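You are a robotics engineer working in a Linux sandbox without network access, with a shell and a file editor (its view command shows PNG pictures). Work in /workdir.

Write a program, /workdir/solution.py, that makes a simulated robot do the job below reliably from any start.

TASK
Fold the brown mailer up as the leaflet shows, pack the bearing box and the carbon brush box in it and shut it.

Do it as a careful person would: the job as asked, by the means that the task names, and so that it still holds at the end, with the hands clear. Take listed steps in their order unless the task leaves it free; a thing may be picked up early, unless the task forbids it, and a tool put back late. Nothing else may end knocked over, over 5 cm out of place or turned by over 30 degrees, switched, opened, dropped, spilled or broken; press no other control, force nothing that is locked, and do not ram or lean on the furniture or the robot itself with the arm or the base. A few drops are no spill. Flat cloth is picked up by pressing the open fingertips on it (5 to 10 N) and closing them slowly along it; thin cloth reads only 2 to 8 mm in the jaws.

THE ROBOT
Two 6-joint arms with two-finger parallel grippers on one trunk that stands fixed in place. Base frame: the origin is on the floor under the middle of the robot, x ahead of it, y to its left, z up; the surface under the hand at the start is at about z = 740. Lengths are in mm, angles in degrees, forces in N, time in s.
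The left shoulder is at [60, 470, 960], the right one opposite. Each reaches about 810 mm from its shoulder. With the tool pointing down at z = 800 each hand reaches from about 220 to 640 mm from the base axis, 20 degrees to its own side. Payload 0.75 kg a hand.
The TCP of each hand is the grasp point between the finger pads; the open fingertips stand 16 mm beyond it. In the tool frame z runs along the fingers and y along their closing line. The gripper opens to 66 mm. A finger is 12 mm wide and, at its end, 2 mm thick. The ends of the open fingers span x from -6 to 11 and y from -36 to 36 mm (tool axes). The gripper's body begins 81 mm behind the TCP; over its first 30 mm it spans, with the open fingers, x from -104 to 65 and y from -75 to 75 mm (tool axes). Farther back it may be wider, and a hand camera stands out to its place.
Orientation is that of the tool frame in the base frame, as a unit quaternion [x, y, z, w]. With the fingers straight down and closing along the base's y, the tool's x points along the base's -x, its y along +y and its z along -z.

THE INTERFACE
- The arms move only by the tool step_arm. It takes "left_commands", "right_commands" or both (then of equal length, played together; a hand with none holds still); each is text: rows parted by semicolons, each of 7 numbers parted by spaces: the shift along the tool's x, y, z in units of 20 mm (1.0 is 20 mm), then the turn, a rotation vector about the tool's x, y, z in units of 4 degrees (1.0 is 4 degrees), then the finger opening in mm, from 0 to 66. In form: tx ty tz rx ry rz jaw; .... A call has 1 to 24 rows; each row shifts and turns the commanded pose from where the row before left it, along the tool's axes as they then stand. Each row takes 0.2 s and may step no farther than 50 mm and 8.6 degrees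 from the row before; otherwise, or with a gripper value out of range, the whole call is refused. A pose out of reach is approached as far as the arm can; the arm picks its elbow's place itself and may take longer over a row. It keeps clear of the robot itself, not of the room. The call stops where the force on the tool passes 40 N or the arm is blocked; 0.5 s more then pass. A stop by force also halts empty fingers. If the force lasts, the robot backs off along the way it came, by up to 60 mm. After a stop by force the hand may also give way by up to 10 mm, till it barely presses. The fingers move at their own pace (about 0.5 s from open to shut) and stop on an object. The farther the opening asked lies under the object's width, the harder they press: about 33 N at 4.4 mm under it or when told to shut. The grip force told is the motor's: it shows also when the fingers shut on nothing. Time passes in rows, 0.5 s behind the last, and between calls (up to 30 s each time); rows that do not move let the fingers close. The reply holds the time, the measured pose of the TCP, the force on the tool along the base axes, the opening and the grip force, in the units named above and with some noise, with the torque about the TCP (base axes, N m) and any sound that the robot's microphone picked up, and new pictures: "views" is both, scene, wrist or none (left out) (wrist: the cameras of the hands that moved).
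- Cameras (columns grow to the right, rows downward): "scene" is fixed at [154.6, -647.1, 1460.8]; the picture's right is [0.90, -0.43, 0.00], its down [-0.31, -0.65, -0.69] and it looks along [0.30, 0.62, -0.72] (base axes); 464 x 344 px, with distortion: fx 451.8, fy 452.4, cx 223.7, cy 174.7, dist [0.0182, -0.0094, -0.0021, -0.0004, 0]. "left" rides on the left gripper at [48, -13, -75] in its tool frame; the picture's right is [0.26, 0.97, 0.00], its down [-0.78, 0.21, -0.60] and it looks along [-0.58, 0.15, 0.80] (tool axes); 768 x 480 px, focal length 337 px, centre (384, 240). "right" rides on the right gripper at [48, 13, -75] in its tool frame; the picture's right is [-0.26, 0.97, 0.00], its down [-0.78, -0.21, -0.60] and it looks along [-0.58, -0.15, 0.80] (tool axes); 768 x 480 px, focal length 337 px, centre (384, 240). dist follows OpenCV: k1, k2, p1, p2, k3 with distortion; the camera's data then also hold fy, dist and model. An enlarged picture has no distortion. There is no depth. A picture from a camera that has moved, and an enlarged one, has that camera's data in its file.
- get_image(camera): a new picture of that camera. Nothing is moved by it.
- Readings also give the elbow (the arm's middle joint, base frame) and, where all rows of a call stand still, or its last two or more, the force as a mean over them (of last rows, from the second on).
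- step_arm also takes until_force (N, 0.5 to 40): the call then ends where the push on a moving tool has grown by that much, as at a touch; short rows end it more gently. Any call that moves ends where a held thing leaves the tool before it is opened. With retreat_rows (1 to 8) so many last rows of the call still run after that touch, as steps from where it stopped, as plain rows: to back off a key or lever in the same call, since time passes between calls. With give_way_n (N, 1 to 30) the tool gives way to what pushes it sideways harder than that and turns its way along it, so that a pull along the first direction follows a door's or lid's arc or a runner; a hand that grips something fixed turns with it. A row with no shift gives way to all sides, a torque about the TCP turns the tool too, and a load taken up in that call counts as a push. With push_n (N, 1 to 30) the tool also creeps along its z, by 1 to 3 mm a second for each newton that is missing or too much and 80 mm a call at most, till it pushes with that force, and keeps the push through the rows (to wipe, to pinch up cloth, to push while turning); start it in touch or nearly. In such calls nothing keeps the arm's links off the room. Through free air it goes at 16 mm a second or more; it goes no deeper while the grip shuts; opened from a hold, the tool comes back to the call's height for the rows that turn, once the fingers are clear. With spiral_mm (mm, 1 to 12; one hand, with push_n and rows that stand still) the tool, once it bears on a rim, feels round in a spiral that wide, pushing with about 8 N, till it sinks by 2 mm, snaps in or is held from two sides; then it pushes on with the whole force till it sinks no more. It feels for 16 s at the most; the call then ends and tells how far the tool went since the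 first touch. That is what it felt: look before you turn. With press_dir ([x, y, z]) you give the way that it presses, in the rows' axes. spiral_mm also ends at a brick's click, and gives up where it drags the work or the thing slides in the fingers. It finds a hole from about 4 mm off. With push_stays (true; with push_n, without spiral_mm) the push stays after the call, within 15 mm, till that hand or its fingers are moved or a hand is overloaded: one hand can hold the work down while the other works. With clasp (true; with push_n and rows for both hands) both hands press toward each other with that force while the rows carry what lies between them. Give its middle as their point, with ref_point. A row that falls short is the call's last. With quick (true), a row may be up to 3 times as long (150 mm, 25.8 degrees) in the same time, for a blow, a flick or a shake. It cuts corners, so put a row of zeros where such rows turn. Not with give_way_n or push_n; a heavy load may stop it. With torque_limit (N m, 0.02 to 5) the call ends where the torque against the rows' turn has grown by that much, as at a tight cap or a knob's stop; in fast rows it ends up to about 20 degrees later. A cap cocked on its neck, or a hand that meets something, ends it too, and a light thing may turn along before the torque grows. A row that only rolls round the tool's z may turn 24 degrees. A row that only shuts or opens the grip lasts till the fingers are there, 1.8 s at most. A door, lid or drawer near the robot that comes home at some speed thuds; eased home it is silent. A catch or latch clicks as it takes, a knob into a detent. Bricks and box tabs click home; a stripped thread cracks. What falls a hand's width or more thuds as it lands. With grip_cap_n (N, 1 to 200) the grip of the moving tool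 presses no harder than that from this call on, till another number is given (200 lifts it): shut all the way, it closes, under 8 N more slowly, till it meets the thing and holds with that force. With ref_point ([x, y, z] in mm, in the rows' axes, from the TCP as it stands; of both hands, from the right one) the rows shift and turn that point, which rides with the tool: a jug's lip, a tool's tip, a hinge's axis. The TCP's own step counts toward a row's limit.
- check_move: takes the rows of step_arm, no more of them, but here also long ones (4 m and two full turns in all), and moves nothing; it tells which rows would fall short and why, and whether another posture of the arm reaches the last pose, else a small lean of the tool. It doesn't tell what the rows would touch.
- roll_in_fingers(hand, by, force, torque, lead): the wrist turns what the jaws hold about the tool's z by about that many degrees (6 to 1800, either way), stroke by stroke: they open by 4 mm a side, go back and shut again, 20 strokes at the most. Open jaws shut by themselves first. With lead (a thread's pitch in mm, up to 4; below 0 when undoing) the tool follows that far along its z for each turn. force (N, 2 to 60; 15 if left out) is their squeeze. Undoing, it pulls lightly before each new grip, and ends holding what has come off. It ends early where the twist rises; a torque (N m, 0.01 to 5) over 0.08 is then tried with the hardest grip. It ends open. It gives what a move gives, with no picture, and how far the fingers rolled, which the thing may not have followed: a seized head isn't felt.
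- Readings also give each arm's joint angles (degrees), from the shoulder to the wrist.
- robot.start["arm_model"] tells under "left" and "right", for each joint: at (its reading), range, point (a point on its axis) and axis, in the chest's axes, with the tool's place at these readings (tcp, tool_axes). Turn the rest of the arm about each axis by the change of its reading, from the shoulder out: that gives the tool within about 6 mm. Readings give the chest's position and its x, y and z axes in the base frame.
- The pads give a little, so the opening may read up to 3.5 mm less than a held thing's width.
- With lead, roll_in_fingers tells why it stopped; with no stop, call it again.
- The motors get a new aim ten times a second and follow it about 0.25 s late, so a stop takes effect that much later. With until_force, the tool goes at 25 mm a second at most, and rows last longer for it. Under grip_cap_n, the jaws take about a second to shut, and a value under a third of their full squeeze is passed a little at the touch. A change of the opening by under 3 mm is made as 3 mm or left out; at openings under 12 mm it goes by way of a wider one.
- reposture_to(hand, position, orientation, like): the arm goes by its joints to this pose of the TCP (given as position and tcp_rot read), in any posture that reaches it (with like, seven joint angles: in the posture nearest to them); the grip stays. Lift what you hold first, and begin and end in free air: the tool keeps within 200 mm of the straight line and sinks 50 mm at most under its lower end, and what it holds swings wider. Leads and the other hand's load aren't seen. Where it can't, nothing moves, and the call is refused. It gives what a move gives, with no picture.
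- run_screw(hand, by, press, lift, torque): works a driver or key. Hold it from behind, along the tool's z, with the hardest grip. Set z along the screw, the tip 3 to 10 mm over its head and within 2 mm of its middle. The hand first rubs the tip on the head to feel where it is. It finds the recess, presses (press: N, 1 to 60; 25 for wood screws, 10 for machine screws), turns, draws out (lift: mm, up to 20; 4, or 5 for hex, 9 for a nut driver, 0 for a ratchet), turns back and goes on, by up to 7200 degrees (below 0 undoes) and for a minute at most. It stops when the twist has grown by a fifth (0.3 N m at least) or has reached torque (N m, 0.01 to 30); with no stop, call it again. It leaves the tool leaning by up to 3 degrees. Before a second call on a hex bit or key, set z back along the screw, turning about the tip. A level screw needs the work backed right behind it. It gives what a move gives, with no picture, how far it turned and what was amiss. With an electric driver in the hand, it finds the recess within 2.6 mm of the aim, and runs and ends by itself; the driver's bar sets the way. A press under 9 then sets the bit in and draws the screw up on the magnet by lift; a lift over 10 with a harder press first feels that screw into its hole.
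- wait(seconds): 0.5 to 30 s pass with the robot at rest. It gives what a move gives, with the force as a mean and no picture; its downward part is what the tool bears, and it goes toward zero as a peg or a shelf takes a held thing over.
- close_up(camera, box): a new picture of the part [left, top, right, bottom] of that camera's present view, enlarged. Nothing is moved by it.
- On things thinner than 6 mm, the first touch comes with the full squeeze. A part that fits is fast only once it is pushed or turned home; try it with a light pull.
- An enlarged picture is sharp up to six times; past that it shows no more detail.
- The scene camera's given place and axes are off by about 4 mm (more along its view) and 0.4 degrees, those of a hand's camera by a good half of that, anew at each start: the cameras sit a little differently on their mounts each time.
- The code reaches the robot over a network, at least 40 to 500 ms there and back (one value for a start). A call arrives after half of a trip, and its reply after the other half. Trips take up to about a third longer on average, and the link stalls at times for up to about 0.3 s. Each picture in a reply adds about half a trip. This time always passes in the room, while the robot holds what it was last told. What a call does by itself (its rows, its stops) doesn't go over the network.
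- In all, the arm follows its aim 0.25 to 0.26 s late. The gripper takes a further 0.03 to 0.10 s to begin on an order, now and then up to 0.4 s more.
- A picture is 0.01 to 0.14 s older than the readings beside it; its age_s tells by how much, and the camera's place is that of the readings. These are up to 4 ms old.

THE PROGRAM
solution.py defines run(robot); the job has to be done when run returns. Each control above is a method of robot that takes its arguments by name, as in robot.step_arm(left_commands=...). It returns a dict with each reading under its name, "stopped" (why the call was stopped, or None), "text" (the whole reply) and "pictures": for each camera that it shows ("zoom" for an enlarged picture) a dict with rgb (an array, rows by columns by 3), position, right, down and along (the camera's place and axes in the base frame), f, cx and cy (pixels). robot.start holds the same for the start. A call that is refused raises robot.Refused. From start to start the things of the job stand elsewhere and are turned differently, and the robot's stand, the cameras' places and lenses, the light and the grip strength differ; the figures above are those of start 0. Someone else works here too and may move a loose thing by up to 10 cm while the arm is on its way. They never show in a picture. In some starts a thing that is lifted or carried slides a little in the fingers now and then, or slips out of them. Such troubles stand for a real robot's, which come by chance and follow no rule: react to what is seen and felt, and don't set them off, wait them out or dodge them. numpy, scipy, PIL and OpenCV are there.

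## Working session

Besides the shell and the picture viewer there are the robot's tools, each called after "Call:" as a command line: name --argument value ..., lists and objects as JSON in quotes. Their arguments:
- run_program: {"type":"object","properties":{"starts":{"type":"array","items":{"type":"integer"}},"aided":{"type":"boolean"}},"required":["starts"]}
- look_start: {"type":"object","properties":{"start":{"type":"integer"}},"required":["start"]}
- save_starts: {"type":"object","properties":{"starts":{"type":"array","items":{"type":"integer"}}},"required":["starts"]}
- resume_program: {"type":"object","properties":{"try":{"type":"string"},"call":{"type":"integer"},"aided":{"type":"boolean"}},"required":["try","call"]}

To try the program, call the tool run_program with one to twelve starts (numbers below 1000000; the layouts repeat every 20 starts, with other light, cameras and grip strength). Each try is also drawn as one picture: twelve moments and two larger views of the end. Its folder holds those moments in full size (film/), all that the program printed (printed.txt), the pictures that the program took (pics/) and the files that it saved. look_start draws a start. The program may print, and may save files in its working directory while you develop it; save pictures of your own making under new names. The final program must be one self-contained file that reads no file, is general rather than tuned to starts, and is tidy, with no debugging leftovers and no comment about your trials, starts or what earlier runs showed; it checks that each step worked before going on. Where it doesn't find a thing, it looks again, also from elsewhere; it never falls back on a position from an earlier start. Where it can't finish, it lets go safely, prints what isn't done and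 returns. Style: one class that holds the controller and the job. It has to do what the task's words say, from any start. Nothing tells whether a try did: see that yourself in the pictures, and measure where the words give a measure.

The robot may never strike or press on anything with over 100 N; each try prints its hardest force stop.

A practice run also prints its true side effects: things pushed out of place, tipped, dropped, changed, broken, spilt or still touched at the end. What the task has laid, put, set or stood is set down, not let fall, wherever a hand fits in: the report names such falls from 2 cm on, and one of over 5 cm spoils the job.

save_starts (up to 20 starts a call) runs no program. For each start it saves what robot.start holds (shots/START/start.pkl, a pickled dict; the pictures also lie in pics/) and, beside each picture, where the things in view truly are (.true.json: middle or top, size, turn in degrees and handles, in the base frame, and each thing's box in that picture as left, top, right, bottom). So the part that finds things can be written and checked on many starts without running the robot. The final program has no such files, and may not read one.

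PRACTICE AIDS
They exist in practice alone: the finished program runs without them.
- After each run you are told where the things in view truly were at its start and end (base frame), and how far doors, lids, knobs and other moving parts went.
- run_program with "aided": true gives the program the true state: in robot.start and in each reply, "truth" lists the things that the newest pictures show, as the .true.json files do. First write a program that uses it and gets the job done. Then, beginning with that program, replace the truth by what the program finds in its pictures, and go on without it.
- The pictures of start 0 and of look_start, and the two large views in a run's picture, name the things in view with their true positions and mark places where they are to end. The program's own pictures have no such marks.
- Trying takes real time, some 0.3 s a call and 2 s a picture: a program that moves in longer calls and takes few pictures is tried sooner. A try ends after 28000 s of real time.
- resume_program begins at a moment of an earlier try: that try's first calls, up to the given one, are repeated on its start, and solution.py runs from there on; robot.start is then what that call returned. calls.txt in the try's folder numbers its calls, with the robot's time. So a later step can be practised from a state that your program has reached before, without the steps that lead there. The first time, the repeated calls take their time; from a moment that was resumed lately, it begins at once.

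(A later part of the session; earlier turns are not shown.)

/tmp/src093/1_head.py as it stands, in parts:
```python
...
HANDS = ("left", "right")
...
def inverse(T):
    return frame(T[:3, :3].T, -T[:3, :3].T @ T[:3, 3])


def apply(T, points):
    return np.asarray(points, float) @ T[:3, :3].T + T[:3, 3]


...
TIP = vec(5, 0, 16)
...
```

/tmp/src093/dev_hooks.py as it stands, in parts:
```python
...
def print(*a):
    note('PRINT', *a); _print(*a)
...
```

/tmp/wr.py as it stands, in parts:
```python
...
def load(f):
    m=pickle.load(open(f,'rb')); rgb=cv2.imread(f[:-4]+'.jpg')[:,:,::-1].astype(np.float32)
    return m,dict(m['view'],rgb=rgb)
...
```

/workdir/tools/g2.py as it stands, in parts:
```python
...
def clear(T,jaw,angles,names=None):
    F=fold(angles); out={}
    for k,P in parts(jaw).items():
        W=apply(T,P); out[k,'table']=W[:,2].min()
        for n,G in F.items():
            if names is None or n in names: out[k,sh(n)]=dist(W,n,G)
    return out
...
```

```bash
cd /workdir; for s in 213 215 217 219 201 203 214 216; do echo "== $s"; awk '/spoil_lid|twist_wing/{f=1} f' runs/093_start$s/dev.txt | grep -v peek | sed -E 's/ (lt|li|rt|ri)[0-9]+\/[0-9?]+//g' | cut -c1-130 | head -30; done
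```

```text
== 213
[854] spoil_lid try0
  look 884 t1517 (377,-9,-91) off(0.9,-0.6,-0.3) B93/? L6/?
[884] twist_wing right rw try0
  look 931 t1598 (378,-9,-91) off(0.4,0.5,-0.1) rw35/39
[931] pinch_wing right rw try0
  look 980 t1683 (379,-9,-90) off(0.5,-0.1,0.0) rw94/92
[980] twist_wing left lw try0
  look 1025 t1757 (378,-10,-91) off(0.4,-1.0,-0.2) lw37/39
[1025] pinch_wing left lw try0
  look 1076 t1846 (379,-10,-91) off(0.6,0.7,-0.3) lw92/91
[1076] shut L T try0
  look 1113 t1917 (377,-9,-91) off(0.6,-0.7,-0.1) L83/? T90/?
PRINT The mailer is folded, packed and shut.
cpu 34 time 1917.1 calls 1113
== 215
[746] spoil_lid try0
  look 776 t1292 (370,-15,-93) off(0.6,0.9,0.1) B93/? L8/?
[776] shift try0
  look 800 t1328 (391,-15,-86) off(0.5,-0.2,0.3) B88/?
[800] twist_wing right rw try0
  look 848 t1408 (389,-14,-87) off(0.9,0.7,-0.5) rw38/38
[848] pinch_wing right rw try0
  look 897 t1489 (400,-6,-79) off(-0.0,0.4,0.0) rw63/63
[897] shift try1
  look 920 t1524 (386,-11,-88) off(-0.3,-0.1,0.0)
[920] pinch_wing right rw try1
  look 970 t1605 (387,-12,-88) off(0.3,0.0,0.3) rw91/91
[970] twist_wing left lw try0
  look 1017 t1678 (387,-12,-88) off(0.5,0.0,0.1) lw37/38
[1017] pinch_wing left lw try0
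  look 1065 t1760 (382,-14,-91) off(0.2,0.5,0.3) lw88/90
[1065] shut L T try0
  look 1102 t1828 (381,-11,-91) off(-0.6,0.6,0.3) L84/? T91/?
PRINT The mailer is folded, packed and shut.
cpu 32 time 1827.5 calls 1102
== 217
[760] spoil_lid try0
  look 789 t1240 (369,-2,-92) off(-0.3,-0.5,-0.5) B93/? L6/?
[789] shift try0
  look 812 t1274 (383,-2,-88) off(0.8,-0.2,0.1)
[812] twist_wing right rw try0
  look 859 t1345 (384,-0,-88) off(0.2,0.6,-0.5) rw36/40
[859] pinch_wing right rw try0
  look 909 t1426 (384,-0,-87) off(-0.1,0.3,-0.4) rw92/90
[909] twist_wing left lw try0
  look 955 t1499 (384,-1,-88) off(0.0,0.1,-0.7) lw36/39
[955] pinch_wing left lw try0
  look 1003 t1576 (384,-2,-88) off(0.8,0.2,-0.8) lw90/89
[1003] shut L T try0
  look 1040 t1641 (383,-1,-88) off(-0.0,-0.1,-0.7) L83/? T91/?
PRINT The mailer is folded, packed and shut.
cpu 31 time 1640.8 calls 1040
== 219
[820] spoil_lid try0
  look 850 t1276 (372,-14,-96) off(0.1,0.7,-0.1) B93/?
[850] shift try0
  look 874 t1308 (395,-16,-85) off(-0.6,0.6,0.0) B89/? T74/82
[874] shift try0
  look 897 t1340 (386,-9,-89) off(-0.9,-0.6,0.4)
[897] twist_wing right rw try0
  look 942 t1410 (386,-9,-88) off(-0.6,0.7,-0.4) rw39/39
[942] pinch_wing right rw try0
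  look 991 t1483 (399,-0,-80) off(-0.2,0.6,-0.5) rw64/63
[991] shift try1
  look 1012 t1513 (384,-10,-87) off(-0.4,-0.4,-0.2)
[1012] pinch_wing right rw try1
  look 1061 t1586 (384,-11,-87) off(0.4,0.0,0.2) rw91/90
[1061] twist_wing left lw try0
  look 1108 t1651 (384,-11,-87) off(-0.5,0.0,-0.0) lw35/38
[1108] pinch_wing left lw try0
  look 1158 t1727 (389,-13,-85) off(-0.4,0.7,0.2) lw90/90
[1158] shut L T try0
  look 1193 t1788 (388,-11,-85) off(-0.2,0.4,-0.1) L83/? T90/?
PRINT The mailer is folded, packed and shut.
cpu 36 time 1788.5 calls 1193
== 201
[817] spoil_lid try0
  look 847 t1226 (376,-1,-89) off(0.2,-0.5,0.2) B94/?
[847] twist_wing right rw try0
  look 892 t1292 (377,0,-88) off(0.1,0.5,0.3) rw39/39
[892] pinch_wing right rw try0
  look 941 t1366 (377,0,-88) off(-0.0,0.5,0.4) rw91/90
[941] twist_wing left lw try0
  look 986 t1432 (377,-1,-89) off(0.6,0.4,-0.2) lw36/40
[986] pinch_wing left lw try0
  look 1038 t1507 (377,-1,-89) off(-0.8,0.2,-0.4) lw93/90
[1038] shut L T try0
  look 1075 t1565 (375,-1,-89) off(-0.0,-0.6,-0.3) L82/? T92/?
PRINT The mailer is folded, packed and shut.
cpu 31 time 1565.4 calls 1075
== 203
[970] spoil_lid try0
  look 998 t1661 (365,-12,-97) off(1.4,-0.4,0.3) B91/? L11/?
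[998] shift try0
  look 1022 t1700 (378,-5,-88) off(1.2,0.5,0.5)
[1022] twist_wing right rw try0
  look 1070 t1781 (378,-3,-88) off(-0.4,-0.5,-0.2) rw36/39
[1070] pinch_wing right rw try0
  look 1118 t1863 (378,-3,-88) off(0.1,0.2,0.2) rw93/91
[1118] twist_wing left lw try0
  look 1162 t1934 (378,-3,-88) off(0.7,0.0,0.0) lw35/39
[1162] pinch_wing left lw try0
  look 1213 t2021 (374,-5,-90) off(-0.3,-0.1,0.5) lw91/89
[1213] shift try0
  look 1234 t2056 (384,-11,-87) off(0.4,0.1,0.2)
[1234] shut L T try0
  look 1269 t2121 (382,-9,-87) off(-0.1,-0.4,-0.0) L84/? T91/?
PRINT The mailer is folded, packed and shut.
cpu 37 time 2121.0 calls 1269
== 214
[764] twist_wing right rw try0
  look 811 t1254 (380,-10,-88) off(-0.6,0.6,-0.2) rw37/38
[811] pinch_wing right rw try0
  look 860 t1326 (380,-11,-88) off(-1.1,0.9,-0.1) rw91/90
[860] twist_wing left lw try0
  look 905 t1391 (380,-12,-88) off(-0.1,1.4,-0.3) lw40/42
[905] pinch_wing left lw try0
  look 956 t1468 (379,-13,-88) off(0.0,0.7,-0.3) lw88/87
[956] shut L T try0
  look 992 t1530 (377,-11,-88) off(-0.1,0.1,-0.3) L84/? T91/?
PRINT The mailer is folded, packed and shut.
cpu 30 time 1529.5 calls 992
== 216
[779] twist_wing right rw try0
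  look 827 t1291 (380,-5,-88) off(0.1,0.5,-0.2) rw39/40
[827] pinch_wing right rw try0
  look 877 t1367 (380,-4,-88) off(0.0,0.8,-0.1) rw92/90
[877] twist_wing left lw try0
  look 923 t1433 (379,-5,-88) off(0.1,0.5,-0.3) lw36/40
[923] pinch_wing left lw try0
  look 974 t1513 (379,-5,-88) off(0.2,1.2,-0.3) lw91/88
[974] shut L T try0
  look 1011 t1577 (378,-3,-88) off(0.5,-0.3,-0.1) L83/? T91/?
PRINT The mailer is folded, packed and shut.
cpu 31 time 1576.9 calls 1011
```

```bash
cd /workdir; grep -v peek runs/093_start212/dev.txt | awk '/lock_side right/{f=1} f' | sed -E 's/ (lt|li|rt|ri)[0-9]+\/[0-9?]+//g' | cut -c1-170; echo; grep -B3 -A3 "stopped in row" runs/093_start203/dev.txt | cut -c1-200
```

```text
[729] lock_side right try0
  look 748 t1230 (380,2,-86) off(-0.1,0.3,0.2)
   packed? bearing box False truly (-387.1,107.2,-93.2)
   bearing box (463,395,0) off (0.0,0.3,-0.2) age 0
[748] <lambda> try0
  look 776 t1273 (380,2,-86) off(0.3,0.6,0.2)
   packed? bearing box True truly (-29.1,3.6,0.8)
   bearing box (383,33,6) off (-1.9,1.6,1.3) age 0
   packed? carbon brush box False truly (271.3,119.7,85.8)
   carbon brush box (519,-261,90) off (2.4,0.1,0.6) age 0
[776] <lambda> try0
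PRINT Trouble: the carbon brush box isn't in the fingers
  look 794 t1302 (380,2,-86) off(0.1,0.5,0.2)
   carbon brush box (487,-186,91) off (1.2,0.8,-0.4) age 0
   packed? carbon brush box False truly (195.2,93.5,87.8)
   carbon brush box (487,-186,91) off (1.2,0.8,-0.4) age 0
[797] <lambda> try1
PRINT Trouble: the carbon brush box isn't in the fingers
  look 815 t1337 (380,4,-87) off(0.4,0.4,0.6)
   carbon brush box (488,-186,92) off (1.9,1.0,0.8) age 0
   packed? carbon brush box False truly (196.1,95.4,88.4)
   carbon brush box (488,-186,92) off (1.9,1.0,0.8) age 0
[821] <lambda> try2
PRINT Trouble: the carbon brush box isn't in the fingers
  look 839 t1375 (381,7,-89) off(0.4,-0.7,-0.3)
   carbon brush box (487,-186,92) off (0.8,0.6,0.1) age 0
   packed? carbon brush box False truly (195.7,100.9,90.3)
   carbon brush box (487,-186,92) off (0.8,0.6,0.1) age 0
[842] <lambda> try3
PRINT Trouble: the carbon brush box isn't in the fingers
  look 860 t1410 (381,10,-89) off(0.3,0.6,-0.3)
   carbon brush box (487,-186,91) off (1.4,0.9,-0.3) age 0
   packed? carbon brush box False truly (198.7,100.7,90.3)
   carbon brush box (487,-186,91) off (1.4,0.9,-0.3) age 0
[863] <lambda> try4
PRINT Trouble: the carbon brush box isn't in the fingers
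  look 881 t1445 (382,53,-109) off(-0.1,0.8,0.3)
   carbon brush box (478,-187,93) off (1.5,1.0,0.1) age 0
   packed? carbon brush box False truly (196.1,168.9,111.7)
   carbon brush box (478,-187,93) off (1.5,1.0,0.1) age 0
[887] shift try5
  look 904 t1487 (386,2,-87) off(0.0,0.9,0.1)
[904] <lambda> try5
  look 932 t1530 (386,2,-86) off(-0.4,0.7,0.8)
   packed? carbon brush box True truly (37.0,5.2,89.2)
   carbon brush box (396,-37,-87) off (1.9,-2.0,-0.0) age 0
[932] tuck T try0
  look 962 t1592 (386,2,-86) off(-0.6,0.8,0.7) T-0/0
[962] tuck T try1
  look 993 t1655 (387,1,-86) off(0.1,1.3,0.8) T1/?
[993] tuck T try2
  look 1023 t1720 (387,0,-86) off(-0.1,0.8,-0.2) T0/0
[1023] tuck T try3
  look 1053 t1786 (387,1,-86) off(-0.6,0.3,-0.1) T1/0
PRINT Stopped, as bending the tuck didn't work. Not done: shutting the lid.
cpu 33 time 1786.3 calls 1053

[436] start_front F try0
  look 466 t712 (388,-29,-102) off(-0.6,-0.3,-0.1) F10/?
[466] start_front F try1
   481  stopped in row 1 (right hand): the force on the tool passed its limit at 40 N (the readings are from after the stop); the commanded pose is now the measured one
PRINT Trouble: a move was stopped: stopped in row 1 (right hand): the force on the tool passed its limit at 40 N (the readings are from after the stop); the commanded pose is now the measured one
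  look 489 t747 (391,-29,-102) off(-0.1,-0.5,-0.0) F11/? li16/20
[489] start_front F try2
  look 521 t795 (397,-30,-101) off(0.2,-0.4,0.4) F26/? li16/20
--
   packed? carbon brush box True truly (34.2,4.0,90.1)
   carbon brush box (386,-43,-88) off (0.6,-1.8,0.0) age 0
[930] tuck T try0
   948  stopped in row 4 (right hand): the held thing left the tool; the commanded pose is now the measured one
   950  stopped in row 5 (right hand): the held thing left the tool; the commanded pose is now the measured one
   954  stopped in row 7 (right hand): the held thing left the tool; the commanded pose is now the measured one
  look 970 t1613 (380,-7,-88) off(0.3,-1.1,0.1) T64/66 lt95/90
[970] spoil_lid try0
   peek 984 spoilt F90 B91 L27 T66 lfe90 lbe90 lo90 lt90 li89 lw-4 rt92 rw-7 box (2,-14,-8) tilt 0 lF(0,0,10) w0 err(-3,-2,-3) rF(-1,6,-0) w34 err(2,7,6)
```

```bash
cd /workdir; python3 - <<'EOF'
import pickle
for n in (748,776,797,821,842,863,887,904,932,962,1023):
    st=pickle.load(open(f'/workdir/runs/093_start212/state/{n}.pkl','rb'))
    print(n,{k:round(x,1) for k,x in st['seen'].items() if k in('lid','tuck','left wing','right wing','back')})
EOF
python3 tools/lg.py 093_start212 776 812 | cut -c1-190; python3 /tmp/wr.py 093_start212/797 093_start212/932
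```

```text
748 {'back': np.float64(89.8), 'lid': np.float64(0.8), 'tuck': np.float64(-0.9), 'left wing': np.float64(1.4), 'right wing': np.float64(-1.8)}
776 {'back': np.float64(89.8), 'lid': np.float64(1.0), 'tuck': np.float64(-0.9), 'left wing': np.float64(1.5), 'right wing': np.float64(-1.6)}
797 {'back': np.float64(89.4), 'lid': np.float64(1.5), 'tuck': np.float64(-1.1), 'left wing': np.float64(1.7), 'right wing': np.float64(-1.4)}
821 {'back': np.float64(89.8), 'lid': np.float64(-0.9), 'tuck': np.float64(-1.3), 'left wing': np.float64(2.1), 'right wing': np.float64(-0.7)}
842 {'back': np.float64(89.5), 'lid': np.float64(-3.1), 'tuck': np.float64(-1.2), 'left wing': np.float64(2.4), 'right wing': np.float64(-0.8)}
863 {'back': np.float64(88.1), 'lid': np.float64(-5.6), 'tuck': np.float64(-1.1), 'left wing': np.float64(3.1), 'right wing': np.float64(-1.3)}
887 {'back': np.float64(88.6), 'lid': np.float64(-8.0), 'tuck': np.float64(-0.4), 'left wing': np.float64(2.2), 'right wing': np.float64(-7.4)}
904 {'back': np.float64(88.9), 'lid': np.float64(-8.7), 'tuck': np.float64(-0.2), 'left wing': np.float64(2.0), 'right wing': np.float64(-8.4)}
932 {'back': np.float64(89.0), 'lid': np.float64(-10.6), 'tuck': np.float64(0.1), 'left wing': np.float64(2.1), 'right wing': np.float64(-9.5)}
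962 {'back': np.float64(88.5), 'lid': np.float64(-11.7), 'tuck': np.float64(-0.2), 'left wing': np.float64(2.7), 'right wing': np.float64(-9.9)}
1023 {'back': np.float64(89.5), 'lid': np.float64(-13.3), 'tuck': np.float64(0.5), 'left wing': np.float64(1.9), 'right wing': np.float64(-10.3)}
777 1277 repo r(274,151,120) e(0.5,0.5,-0.6) F(1,-5,-1) p(0,0,0) j66/65.7 g0  
780 1280 step r(271,120,35) e(-0.2,-1.0,-0.8) F(-1,1,1) p(0,0,0) j62/61.8 g0  
781 1281 step r(271,121,34) e(-0.3,-0.2,-1.8) F(1,-4,0) p(0,0,0) j62/61.8 g0  
782 1282 step r(272,120,36) e(0.7,-0.8,-0.5) F(-3,4,-1) p(0,0,0) j62/61.8 g0  
783 1283 step r(272,121,37) e(0.7,-0.2,0.6) F(-0,2,-2) p(0,0,0) j62/61.8 g0  
784 1285 step r(272,119,4) e(0.9,-2.3,-1.8) F(-0,-1,1) p(0,0,0) j62/61.8 g0  
785 1289 step r(272,120,3) e(0.8,-1.2,-2.7) F(0,0,2) p(0,0,0) j0/0.0 g0  
786 1291 step r(273,121,93) e(1.3,0.3,1.7) F(0,-1,-2) p(0,0,0) j0/0.0 g0  
787 1292 step r(270,122,105) e(-1.3,0.9,1.7) F(0,-1,-2) p(0,0,0) j0/0.0 g0  
788 1294 step r(270,107,210) e(0.2,0.7,0.3) F(-1,0,-3) p(0,0,0) j0/0.0 g0  
789 1298 repo r(225,-50,267) e(0.4,0.9,1.0) F(-2,3,-1) p(0,0,0) j0/0.0 g0  
790 1300 step r(226,-52,267) e(1.0,-0.4,1.1) F(-2,2,-0) p(0,0,0) j66/66.0 g0  
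795 1306 repo r(227,-86,226) e(0.3,1.0,-0.4) F(2,-4,-2) p(0,0,0) j66/66.0 g0  
798 1311 repo r(197,96,121) e(2.4,1.7,0.5) F(3,-3,0) p(0,0,0) j66/66.0 g0  
801 1315 step r(195,107,59) e(0.0,13.1,23.4) F(3,2,18) p(0,0,0) j62/62.1 g0  
802 1316 step r(195,107,59) e(-0.1,12.4,22.8) F(5,2,23) p(0,0,0) j62/62.1 g0  
803 1317 step r(196,105,59) e(0.8,10.9,22.9) F(6,-1,21) p(0,0,0) j62/62.1 g0  
804 1318 step r(195,106,59) e(0.5,12.1,23.2) F(4,4,23) p(0,0,0) j62/62.1 g0  
805 1319 step r(193,118,55) e(-2.2,23.7,49.5) F(10,2,34) p(0,0,0) j62/62.1 g0  
806 1323 step r(192,120,54) e(-2.5,25.2,48.2) F(8,5,33) p(0,0,0) j0/0.0 g0  
807 1326 step r(195,92,88) e(-0.0,-2.3,-2.7) F(0,-1,-2) p(0,0,0) j0/0.0 g0  
808 1327 step r(195,92,100) e(-0.2,-1.8,-3.4) F(0,-1,-3) p(0,0,0) j0/0.0 g0  
809 1329 step r(194,78,206) e(-1.0,-1.4,-3.8) F(0,-1,-3) p(0,0,0) j0/0.0 g0  
810 1332 repo r(225,-51,264) e(-0.2,-0.3,-2.0) F(-1,4,-1) p(0,0,0) j0/0.0 g0  
811 1334 step r(225,-53,264) e(-0.2,-1.5,-1.8) F(-0,2,-1) p(0,0,0) j66/66.0 g0  
093_start212/797 {'back': 89, 'lid': 1, 'tuck': -1, 'left wing': 2, 'right wing': -1}
093_start212/932 {'back': 89, 'lid': -11, 'tuck': 0, 'left wing': 2, 'right wing': -9}
```

View /workdir/view/m.png

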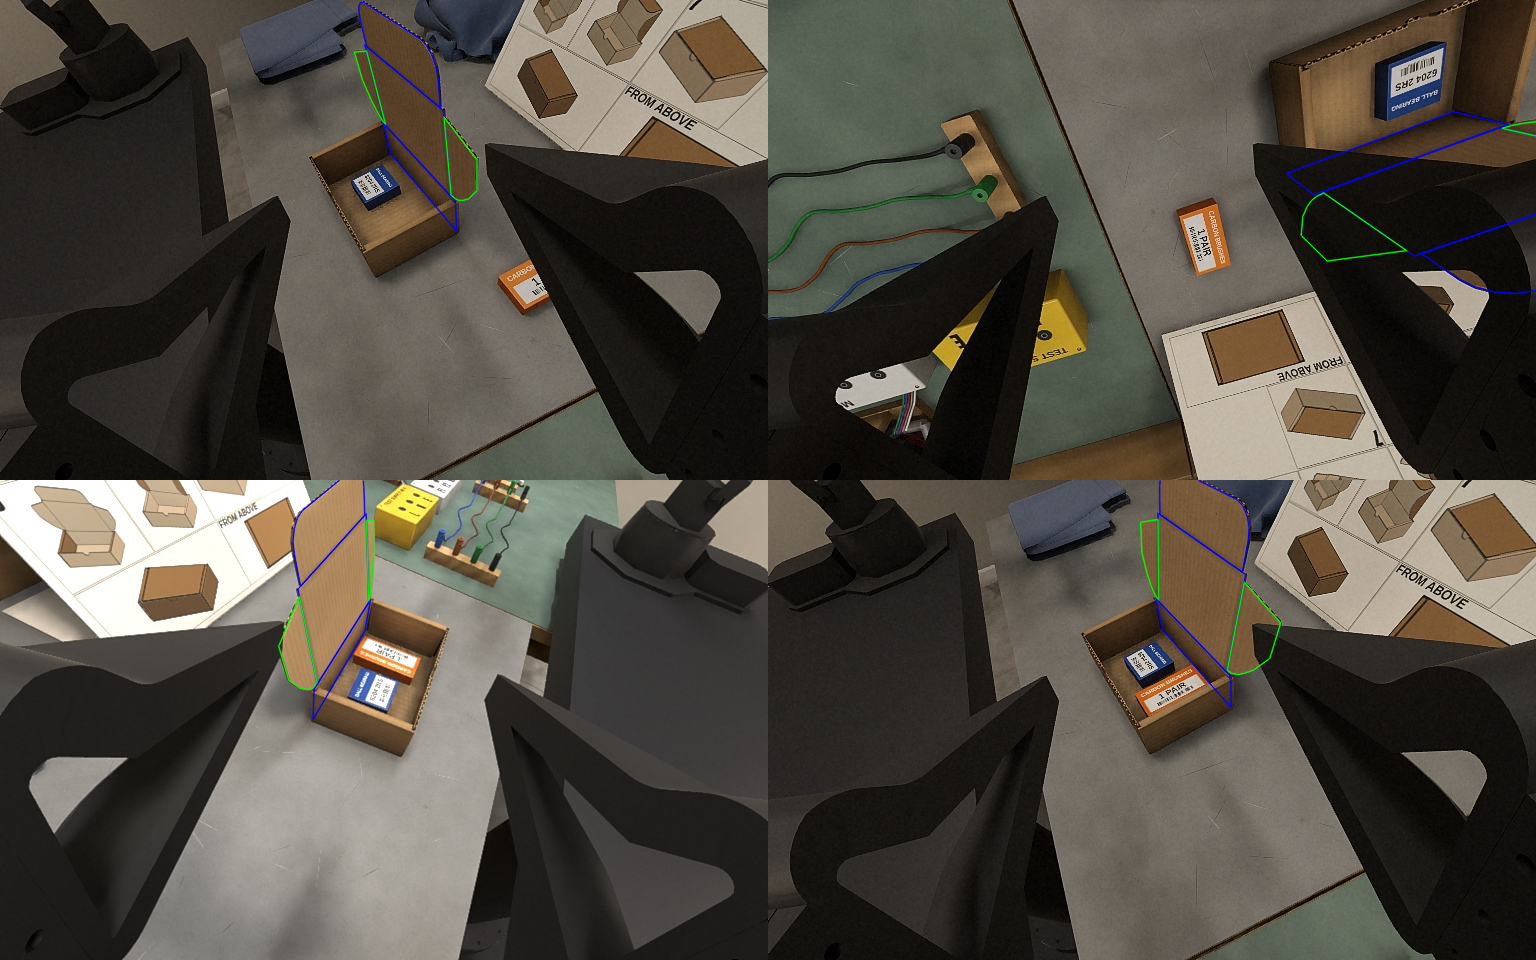

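```bash
cd /workdir; cat > /tmp/c1.py <<'EOF'
exec(open('/workdir/tools/g2.py').read())
L=[]
f=open('/workdir/runs/093_start212/log.pkl','rb')
try:
    while 1: L.append(pickle.load(f))
except EOFError: pass
st=pickle.load(open('/workdir/runs/093_start212/state/797.pkl','rb'))
for r in L:
    if r['n'] in (798,801,802,805,825,826,829,846,850,867,871,913,914):
        T=inverse(r['box'])@r['tool']['right']
        c=clear(T,62,st['angles'])
        print(r['n'],T[:3,3],'x',T[:3,0].round(2),'z',T[:3,2].round(2),sorted((round(v),k) for k,v in c.items())[:3], np.array(r['reply']['right_force']),np.array(r['reply']['right_torque']).round(2), r['reply']['right_elbow'])
EOF
python3 /tmp/c1.py; sed -n 30,60p tools/g2.py
```

```text
798 [196.3  88.3 136.1] x [0.1 1.  0.2] z [ 0.   0.2 -1. ] [(25, ('fing', 'rw')), (32, ('tip', 'rw')), (42, ('rail', 'tuck'))] [-3.  -3.2  0.4] [-0.   0.1 -0. ] [220.0, -351.9, 1193.1]
801 [195.   98.6  73.6] x [0.1 1.  0.2] z [-0.   0.3 -1. ] [(-1, ('rail', 'rw')), (5, ('fing', 'rw')), (37, ('rail', 'lid'))] [ 2.4 -3.2 18.4] [1.5 0.8 0.1] [239.1, -342.0, 1172.0]
802 [194.9  97.9  73. ] x [0.1 1.  0.2] z [-0.   0.2 -1. ] [(-1, ('rail', 'rw')), (5, ('fing', 'rw')), (36, ('rail', 'lid'))] [ 1.8 -4.4 23.4] [ 2.1  0.9 -0. ] [239.1, -342.0, 1172.0]
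805 [192.9 108.6  69.4] x [0.1 0.9 0.3] z [-0.1  0.3 -1. ] [(6, ('rail', 'rw')), (11, ('fing', 'rw')), (33, ('wrist', 'rw'))] [  2.4 -10.3  33.7] [ 2.7  1.7 -0.2] [242.9, -342.0, 1169.0]
825 [194.3  97.2  74.1] x [0.1 1.  0.2] z [-0.   0.2 -1. ] [(1, ('rail', 'rw')), (5, ('fing', 'rw')), (36, ('rail', 'lid'))] [ 1.3 -5.  20.1] [1.7 0.9 0.1] [238.0, -341.2, 1172.9]
826 [194.2  97.6  73.9] x [0.1 1.  0.2] z [-0.   0.2 -1. ] [(1, ('rail', 'rw')), (5, ('fing', 'rw')), (36, ('rail', 'lid'))] [ 1.7 -4.5 22.1] [2.  0.8 0. ] [238.0, -341.2, 1172.9]
829 [192.  109.6  68.6] x [0.1 0.9 0.3] z [-0.1  0.3 -1. ] [(6, ('rail', 'rw')), (11, ('fing', 'rw')), (33, ('wrist', 'rw'))] [ 4.5 -8.4 33.8] [ 2.5  1.7 -0.3] [242.1, -341.0, 1168.9]
846 [194.1  97.5  60.4] x [0.  1.  0.2] z [-0.   0.2 -1. ] [(-1, ('rail', 'rw')), (5, ('fing', 'rw')), (31, ('wrist', 'rw'))] [ 2.6  0.3 12.9] [ 1.3  0.4 -0.2] [241.9, -335.9, 1167.1]
850 [192.5 108.9  53. ] x [0.1 1.  0.3] z [-0.   0.3 -1. ] [(0, ('rail', 'rw')), (10, ('fing', 'rw')), (29, ('wrist', 'rw'))] [ 5.2 -5.9 24.9] [ 2.   1.2 -0.4] [247.1, -336.0, 1162.0]
867 [196.8  97.9  59. ] x [0.  1.  0.2] z [-0.   0.2 -1. ] [(-1, ('rail', 'rw')), (8, ('fing', 'rw')), (34, ('wrist', 'rw'))] [ 3.1 -1.7 11.9] [ 1.   0.5 -0.2] [242.2, -335.9, 1166.0]
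871 [195.8 109.   51.5] x [0.1 1.  0.3] z [-0.   0.3 -1. ] [(1, ('rail', 'rw')), (12, ('fing', 'rw')), (32, ('wrist', 'rw'))] [ 6.3 -5.3 23.6] [ 1.9  1.1 -0.5] [247.2, -336.0, 1160.9]
913 [195.   69.6  17.8] x [0.  1.  0.2] z [ 0.   0.2 -1. ] [(-1, ('rail', 'rw')), (2, ('tip', 'table')), (12, ('fing', 'rw'))] [1.2 1.3 5.3] [-0.   0.2 -0. ] [249.0, -325.9, 1152.0]
914 [194.8  69.7 104.6] x [0.  1.  0.2] z [ 0.   0.2 -1. ] [(10, ('fing', 'rw')), (23, ('tip', 'rw')), (24, ('rail', 'rw'))] [ 0.  -0.4 -2.7] [ 0.  -0.1  0.1] [220.9, -346.9, 1189.0]
            if names is None or n in names: out[k,sh(n)]=dist(W,n,G)
    return out
def text(c,lim=8): return ' '.join(f'{a}-{b}:{v:.0f}' for (a,b),v in sorted(c.items(),key=lambda e:e[1]) if v<lim and not(a in('tip','fing') and b in('table','floor') and v>1))
def offline(x,y,yaw):
    s=MailerPacker(type('R',(),dict(start=pickle.load(open('/workdir/shots/17/start.pkl','rb'))))); s.box=on_bench(x,y,yaw); return s
def joints_along(s,hand,path,margin=0):
    q=s.posture(hand,path,margin); out=[]
    for w in path:
        q=None if q is None else s.solve(hand,w[0],q,-30); out.append(q)
    return out
def f(v,n=0): return 'None' if v is None else '('+','.join(f'{x:.{n}f}' for x in v)+')'
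```

```bash
cd /workdir; cat > /tmp/c2.py <<'EOF'
import sys,glob,pickle,collections
exec(open('/workdir/src/1_head.py').read())
D=collections.defaultdict(list)
for d in sorted(glob.glob('/workdir/runs/09[0-3]_start*')):
    L=[]
    try:
        f=open(d+'/log.pkl','rb')
        while 1: L.append(pickle.load(f))
    except (EOFError,FileNotFoundError): pass
    for a,b in zip(L,L[1:]):
        if b['name']!='step_arm': continue
        for h in HANDS:
            c=b['args'].get(h+'_commands')
            if c and ';' not in c and np.allclose(a['goal'][h],b['goal'][h],atol=1e-9) and not b['force'][h].any() and a['jaw'][h]==b['jaw'][h]:
                D[b['op']].append((np.linalg.norm(apply(a['tool'][h]-a['aimed'][h],TIP)),d[14:],a['n'],np.abs(a['force'][h]).max()))
for k,v in D.items():
    v=[x for x in v]
    v.sort(reverse=True); print(k,len(v),[(round(x[0],1),x[1],x[2],round(x[3])) for x in v[:3]], 'nopush',[(round(x[0],1),x[1],x[2]) for x in v if x[3]==0][:3])
EOF
python3 /tmp/c2.py 2>&1 | sed 's/np.float64//g' | cut -c1-260
```

```text
make_room 188 [((4.7), '092_start94', 107, 0), ((4.2), '093_start214', 107, 0), ((3.8), '091_start105', 107, 0)] nopush [((4.7), '092_start94', 107), ((4.2), '093_start214', 107), ((3.8), '091_start105', 107)]
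start_back 80 [((3.5), '091_start81', 165, 0), ((3.3), '092_start92', 186, 0), ((3.1), '091_start81', 164, 0)] nopush [((3.5), '091_start81', 165), ((3.3), '092_start92', 186), ((3.1), '091_start81', 164)]
start_side 160 [((5.0), '092_start89', 288, 0), ((4.2), '093_start216', 232, 0), ((3.8), '091_start108', 261, 0)] nopush [((5.0), '092_start89', 288), ((4.2), '093_start216', 232), ((3.8), '091_start108', 261)]
drag 219 [((4.4), '091_start105', 188, 0), ((4.2), '091_start105', 296, 0), ((4.1), '091_start83', 272, 0)] nopush [((4.4), '091_start105', 188), ((4.2), '091_start105', 296), ((4.1), '091_start83', 272)]
start_front 107 [((4.0), '093_start213', 385, 0), ((3.6), '091_start105', 548, 0), ((3.6), '091_start103', 288, 0)] nopush [((4.0), '093_start213', 385), ((3.6), '091_start105', 548), ((3.6), '091_start103', 288)]
front_wall 69 [((5.3), '093_start202', 310, 0), ((3.2), '093_start216', 347, 0), ((2.7), '091_start79', 463, 0)] nopush [((5.3), '093_start202', 310), ((3.2), '093_start216', 347), ((2.7), '091_start79', 463)]
shift 345 [((5.7), '093_start219', 857, 0), ((5.3), '093_start215', 783, 0), ((5.0), '091_start84', 456, 0)] nopush [((5.7), '093_start219', 857), ((5.3), '093_start215', 783), ((5.0), '091_start84', 456)]
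lift_lid 81 [((3.7), '091_start80', 359, 0), ((3.6), '093_start202', 347, 0), ((3.6), '092_start89', 450, 0)] nopush [((3.7), '091_start80', 359), ((3.6), '093_start202', 347), ((3.6), '092_start89', 450)]
ears 137 [((4.5), '093_start219', 544, 0), ((3.8), '092_start85', 475, 0), ((3.5), '092_start93', 519, 0)] nopush [((4.5), '093_start219', 544), ((3.8), '092_start85', 475), ((3.5), '092_start93', 519)]
side_wall 278 [((3.8), '091_start105', 825, 0), ((3.5), '092_start89', 632, 0), ((3.3), '092_start88', 621, 0)] nopush [((3.8), '091_start105', 825), ((3.5), '092_start89', 632), ((3.3), '092_start88', 621)]
lock_side 163 [((3.8), '092_start85', 613, 0), ((3.8), '092_start89', 679, 0), ((3.6), '093_start216', 615, 0)] nopush [((3.8), '092_start85', 613), ((3.8), '092_start89', 679), ((3.6), '093_start216', 615)]
<lambda> 319 [((26.9), '093_start212', 801, 0), ((25.9), '093_start212', 802, 0), ((25.9), '093_start212', 826, 0)] nopush [((26.9), '093_start212', 801), ((25.9), '093_start212', 802), ((25.9), '093_start212', 826)]
tuck 86 [((4.3), '091_start108', 743, 0), ((4.0), '093_start200', 793, 0), ((3.8), '093_start213', 822, 0)] nopush [((4.3), '091_start108', 743), ((4.0), '093_start200', 793), ((3.8), '093_start213', 822)]
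wing 170 [((4.8), '091_start102', 830, 0), ((4.6), '092_start85', 1060, 0), ((4.4), '092_start89', 909, 0)] nopush [((4.8), '091_start102', 830), ((4.6), '092_start85', 1060), ((4.4), '092_start89', 909)]
shut 89 [((4.0), '092_start89', 1278, 0), ((3.6), '092_start91', 1329, 0), ((3.4), '092_start95', 1148, 0)] nopush [((4.0), '092_start89', 1278), ((3.6), '092_start91', 1329), ((3.4), '092_start95', 1148)]
back_wall 77 [((4.5), '092_start85', 418, 0), ((3.5), '092_start91', 381, 0), ((3.2), '092_start89', 483, 0)] nopush [((4.5), '092_start85', 418), ((3.5), '092_start91', 381), ((3.2), '092_start89', 483)]
spoil_lid 30 [((4.6), '092_start89', 853, 0), ((2.8), '093_start213', 860, 0), ((2.6), '093_start213', 859, 0)] nopush [((4.6), '092_start89', 853), ((2.8), '093_start213', 860), ((2.6), '093_start213', 859)]
twist_wing 41 [((3.2), '093_start203', 1027, 0), ((3.1), '093_start219', 1066, 0), ((2.6), '093_start213', 985, 0)] nopush [((3.2), '093_start203', 1027), ((3.1), '093_start219', 1066), ((2.6), '093_start213', 985)]
pinch_wing 56 [((4.7), '093_start215', 854, 0), ((4.2), '093_start213', 937, 0), ((3.4), '093_start215', 928, 0)] nopush [((4.7), '093_start215', 854), ((4.2), '093_start213', 937), ((3.4), '093_start215', 928)]
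```

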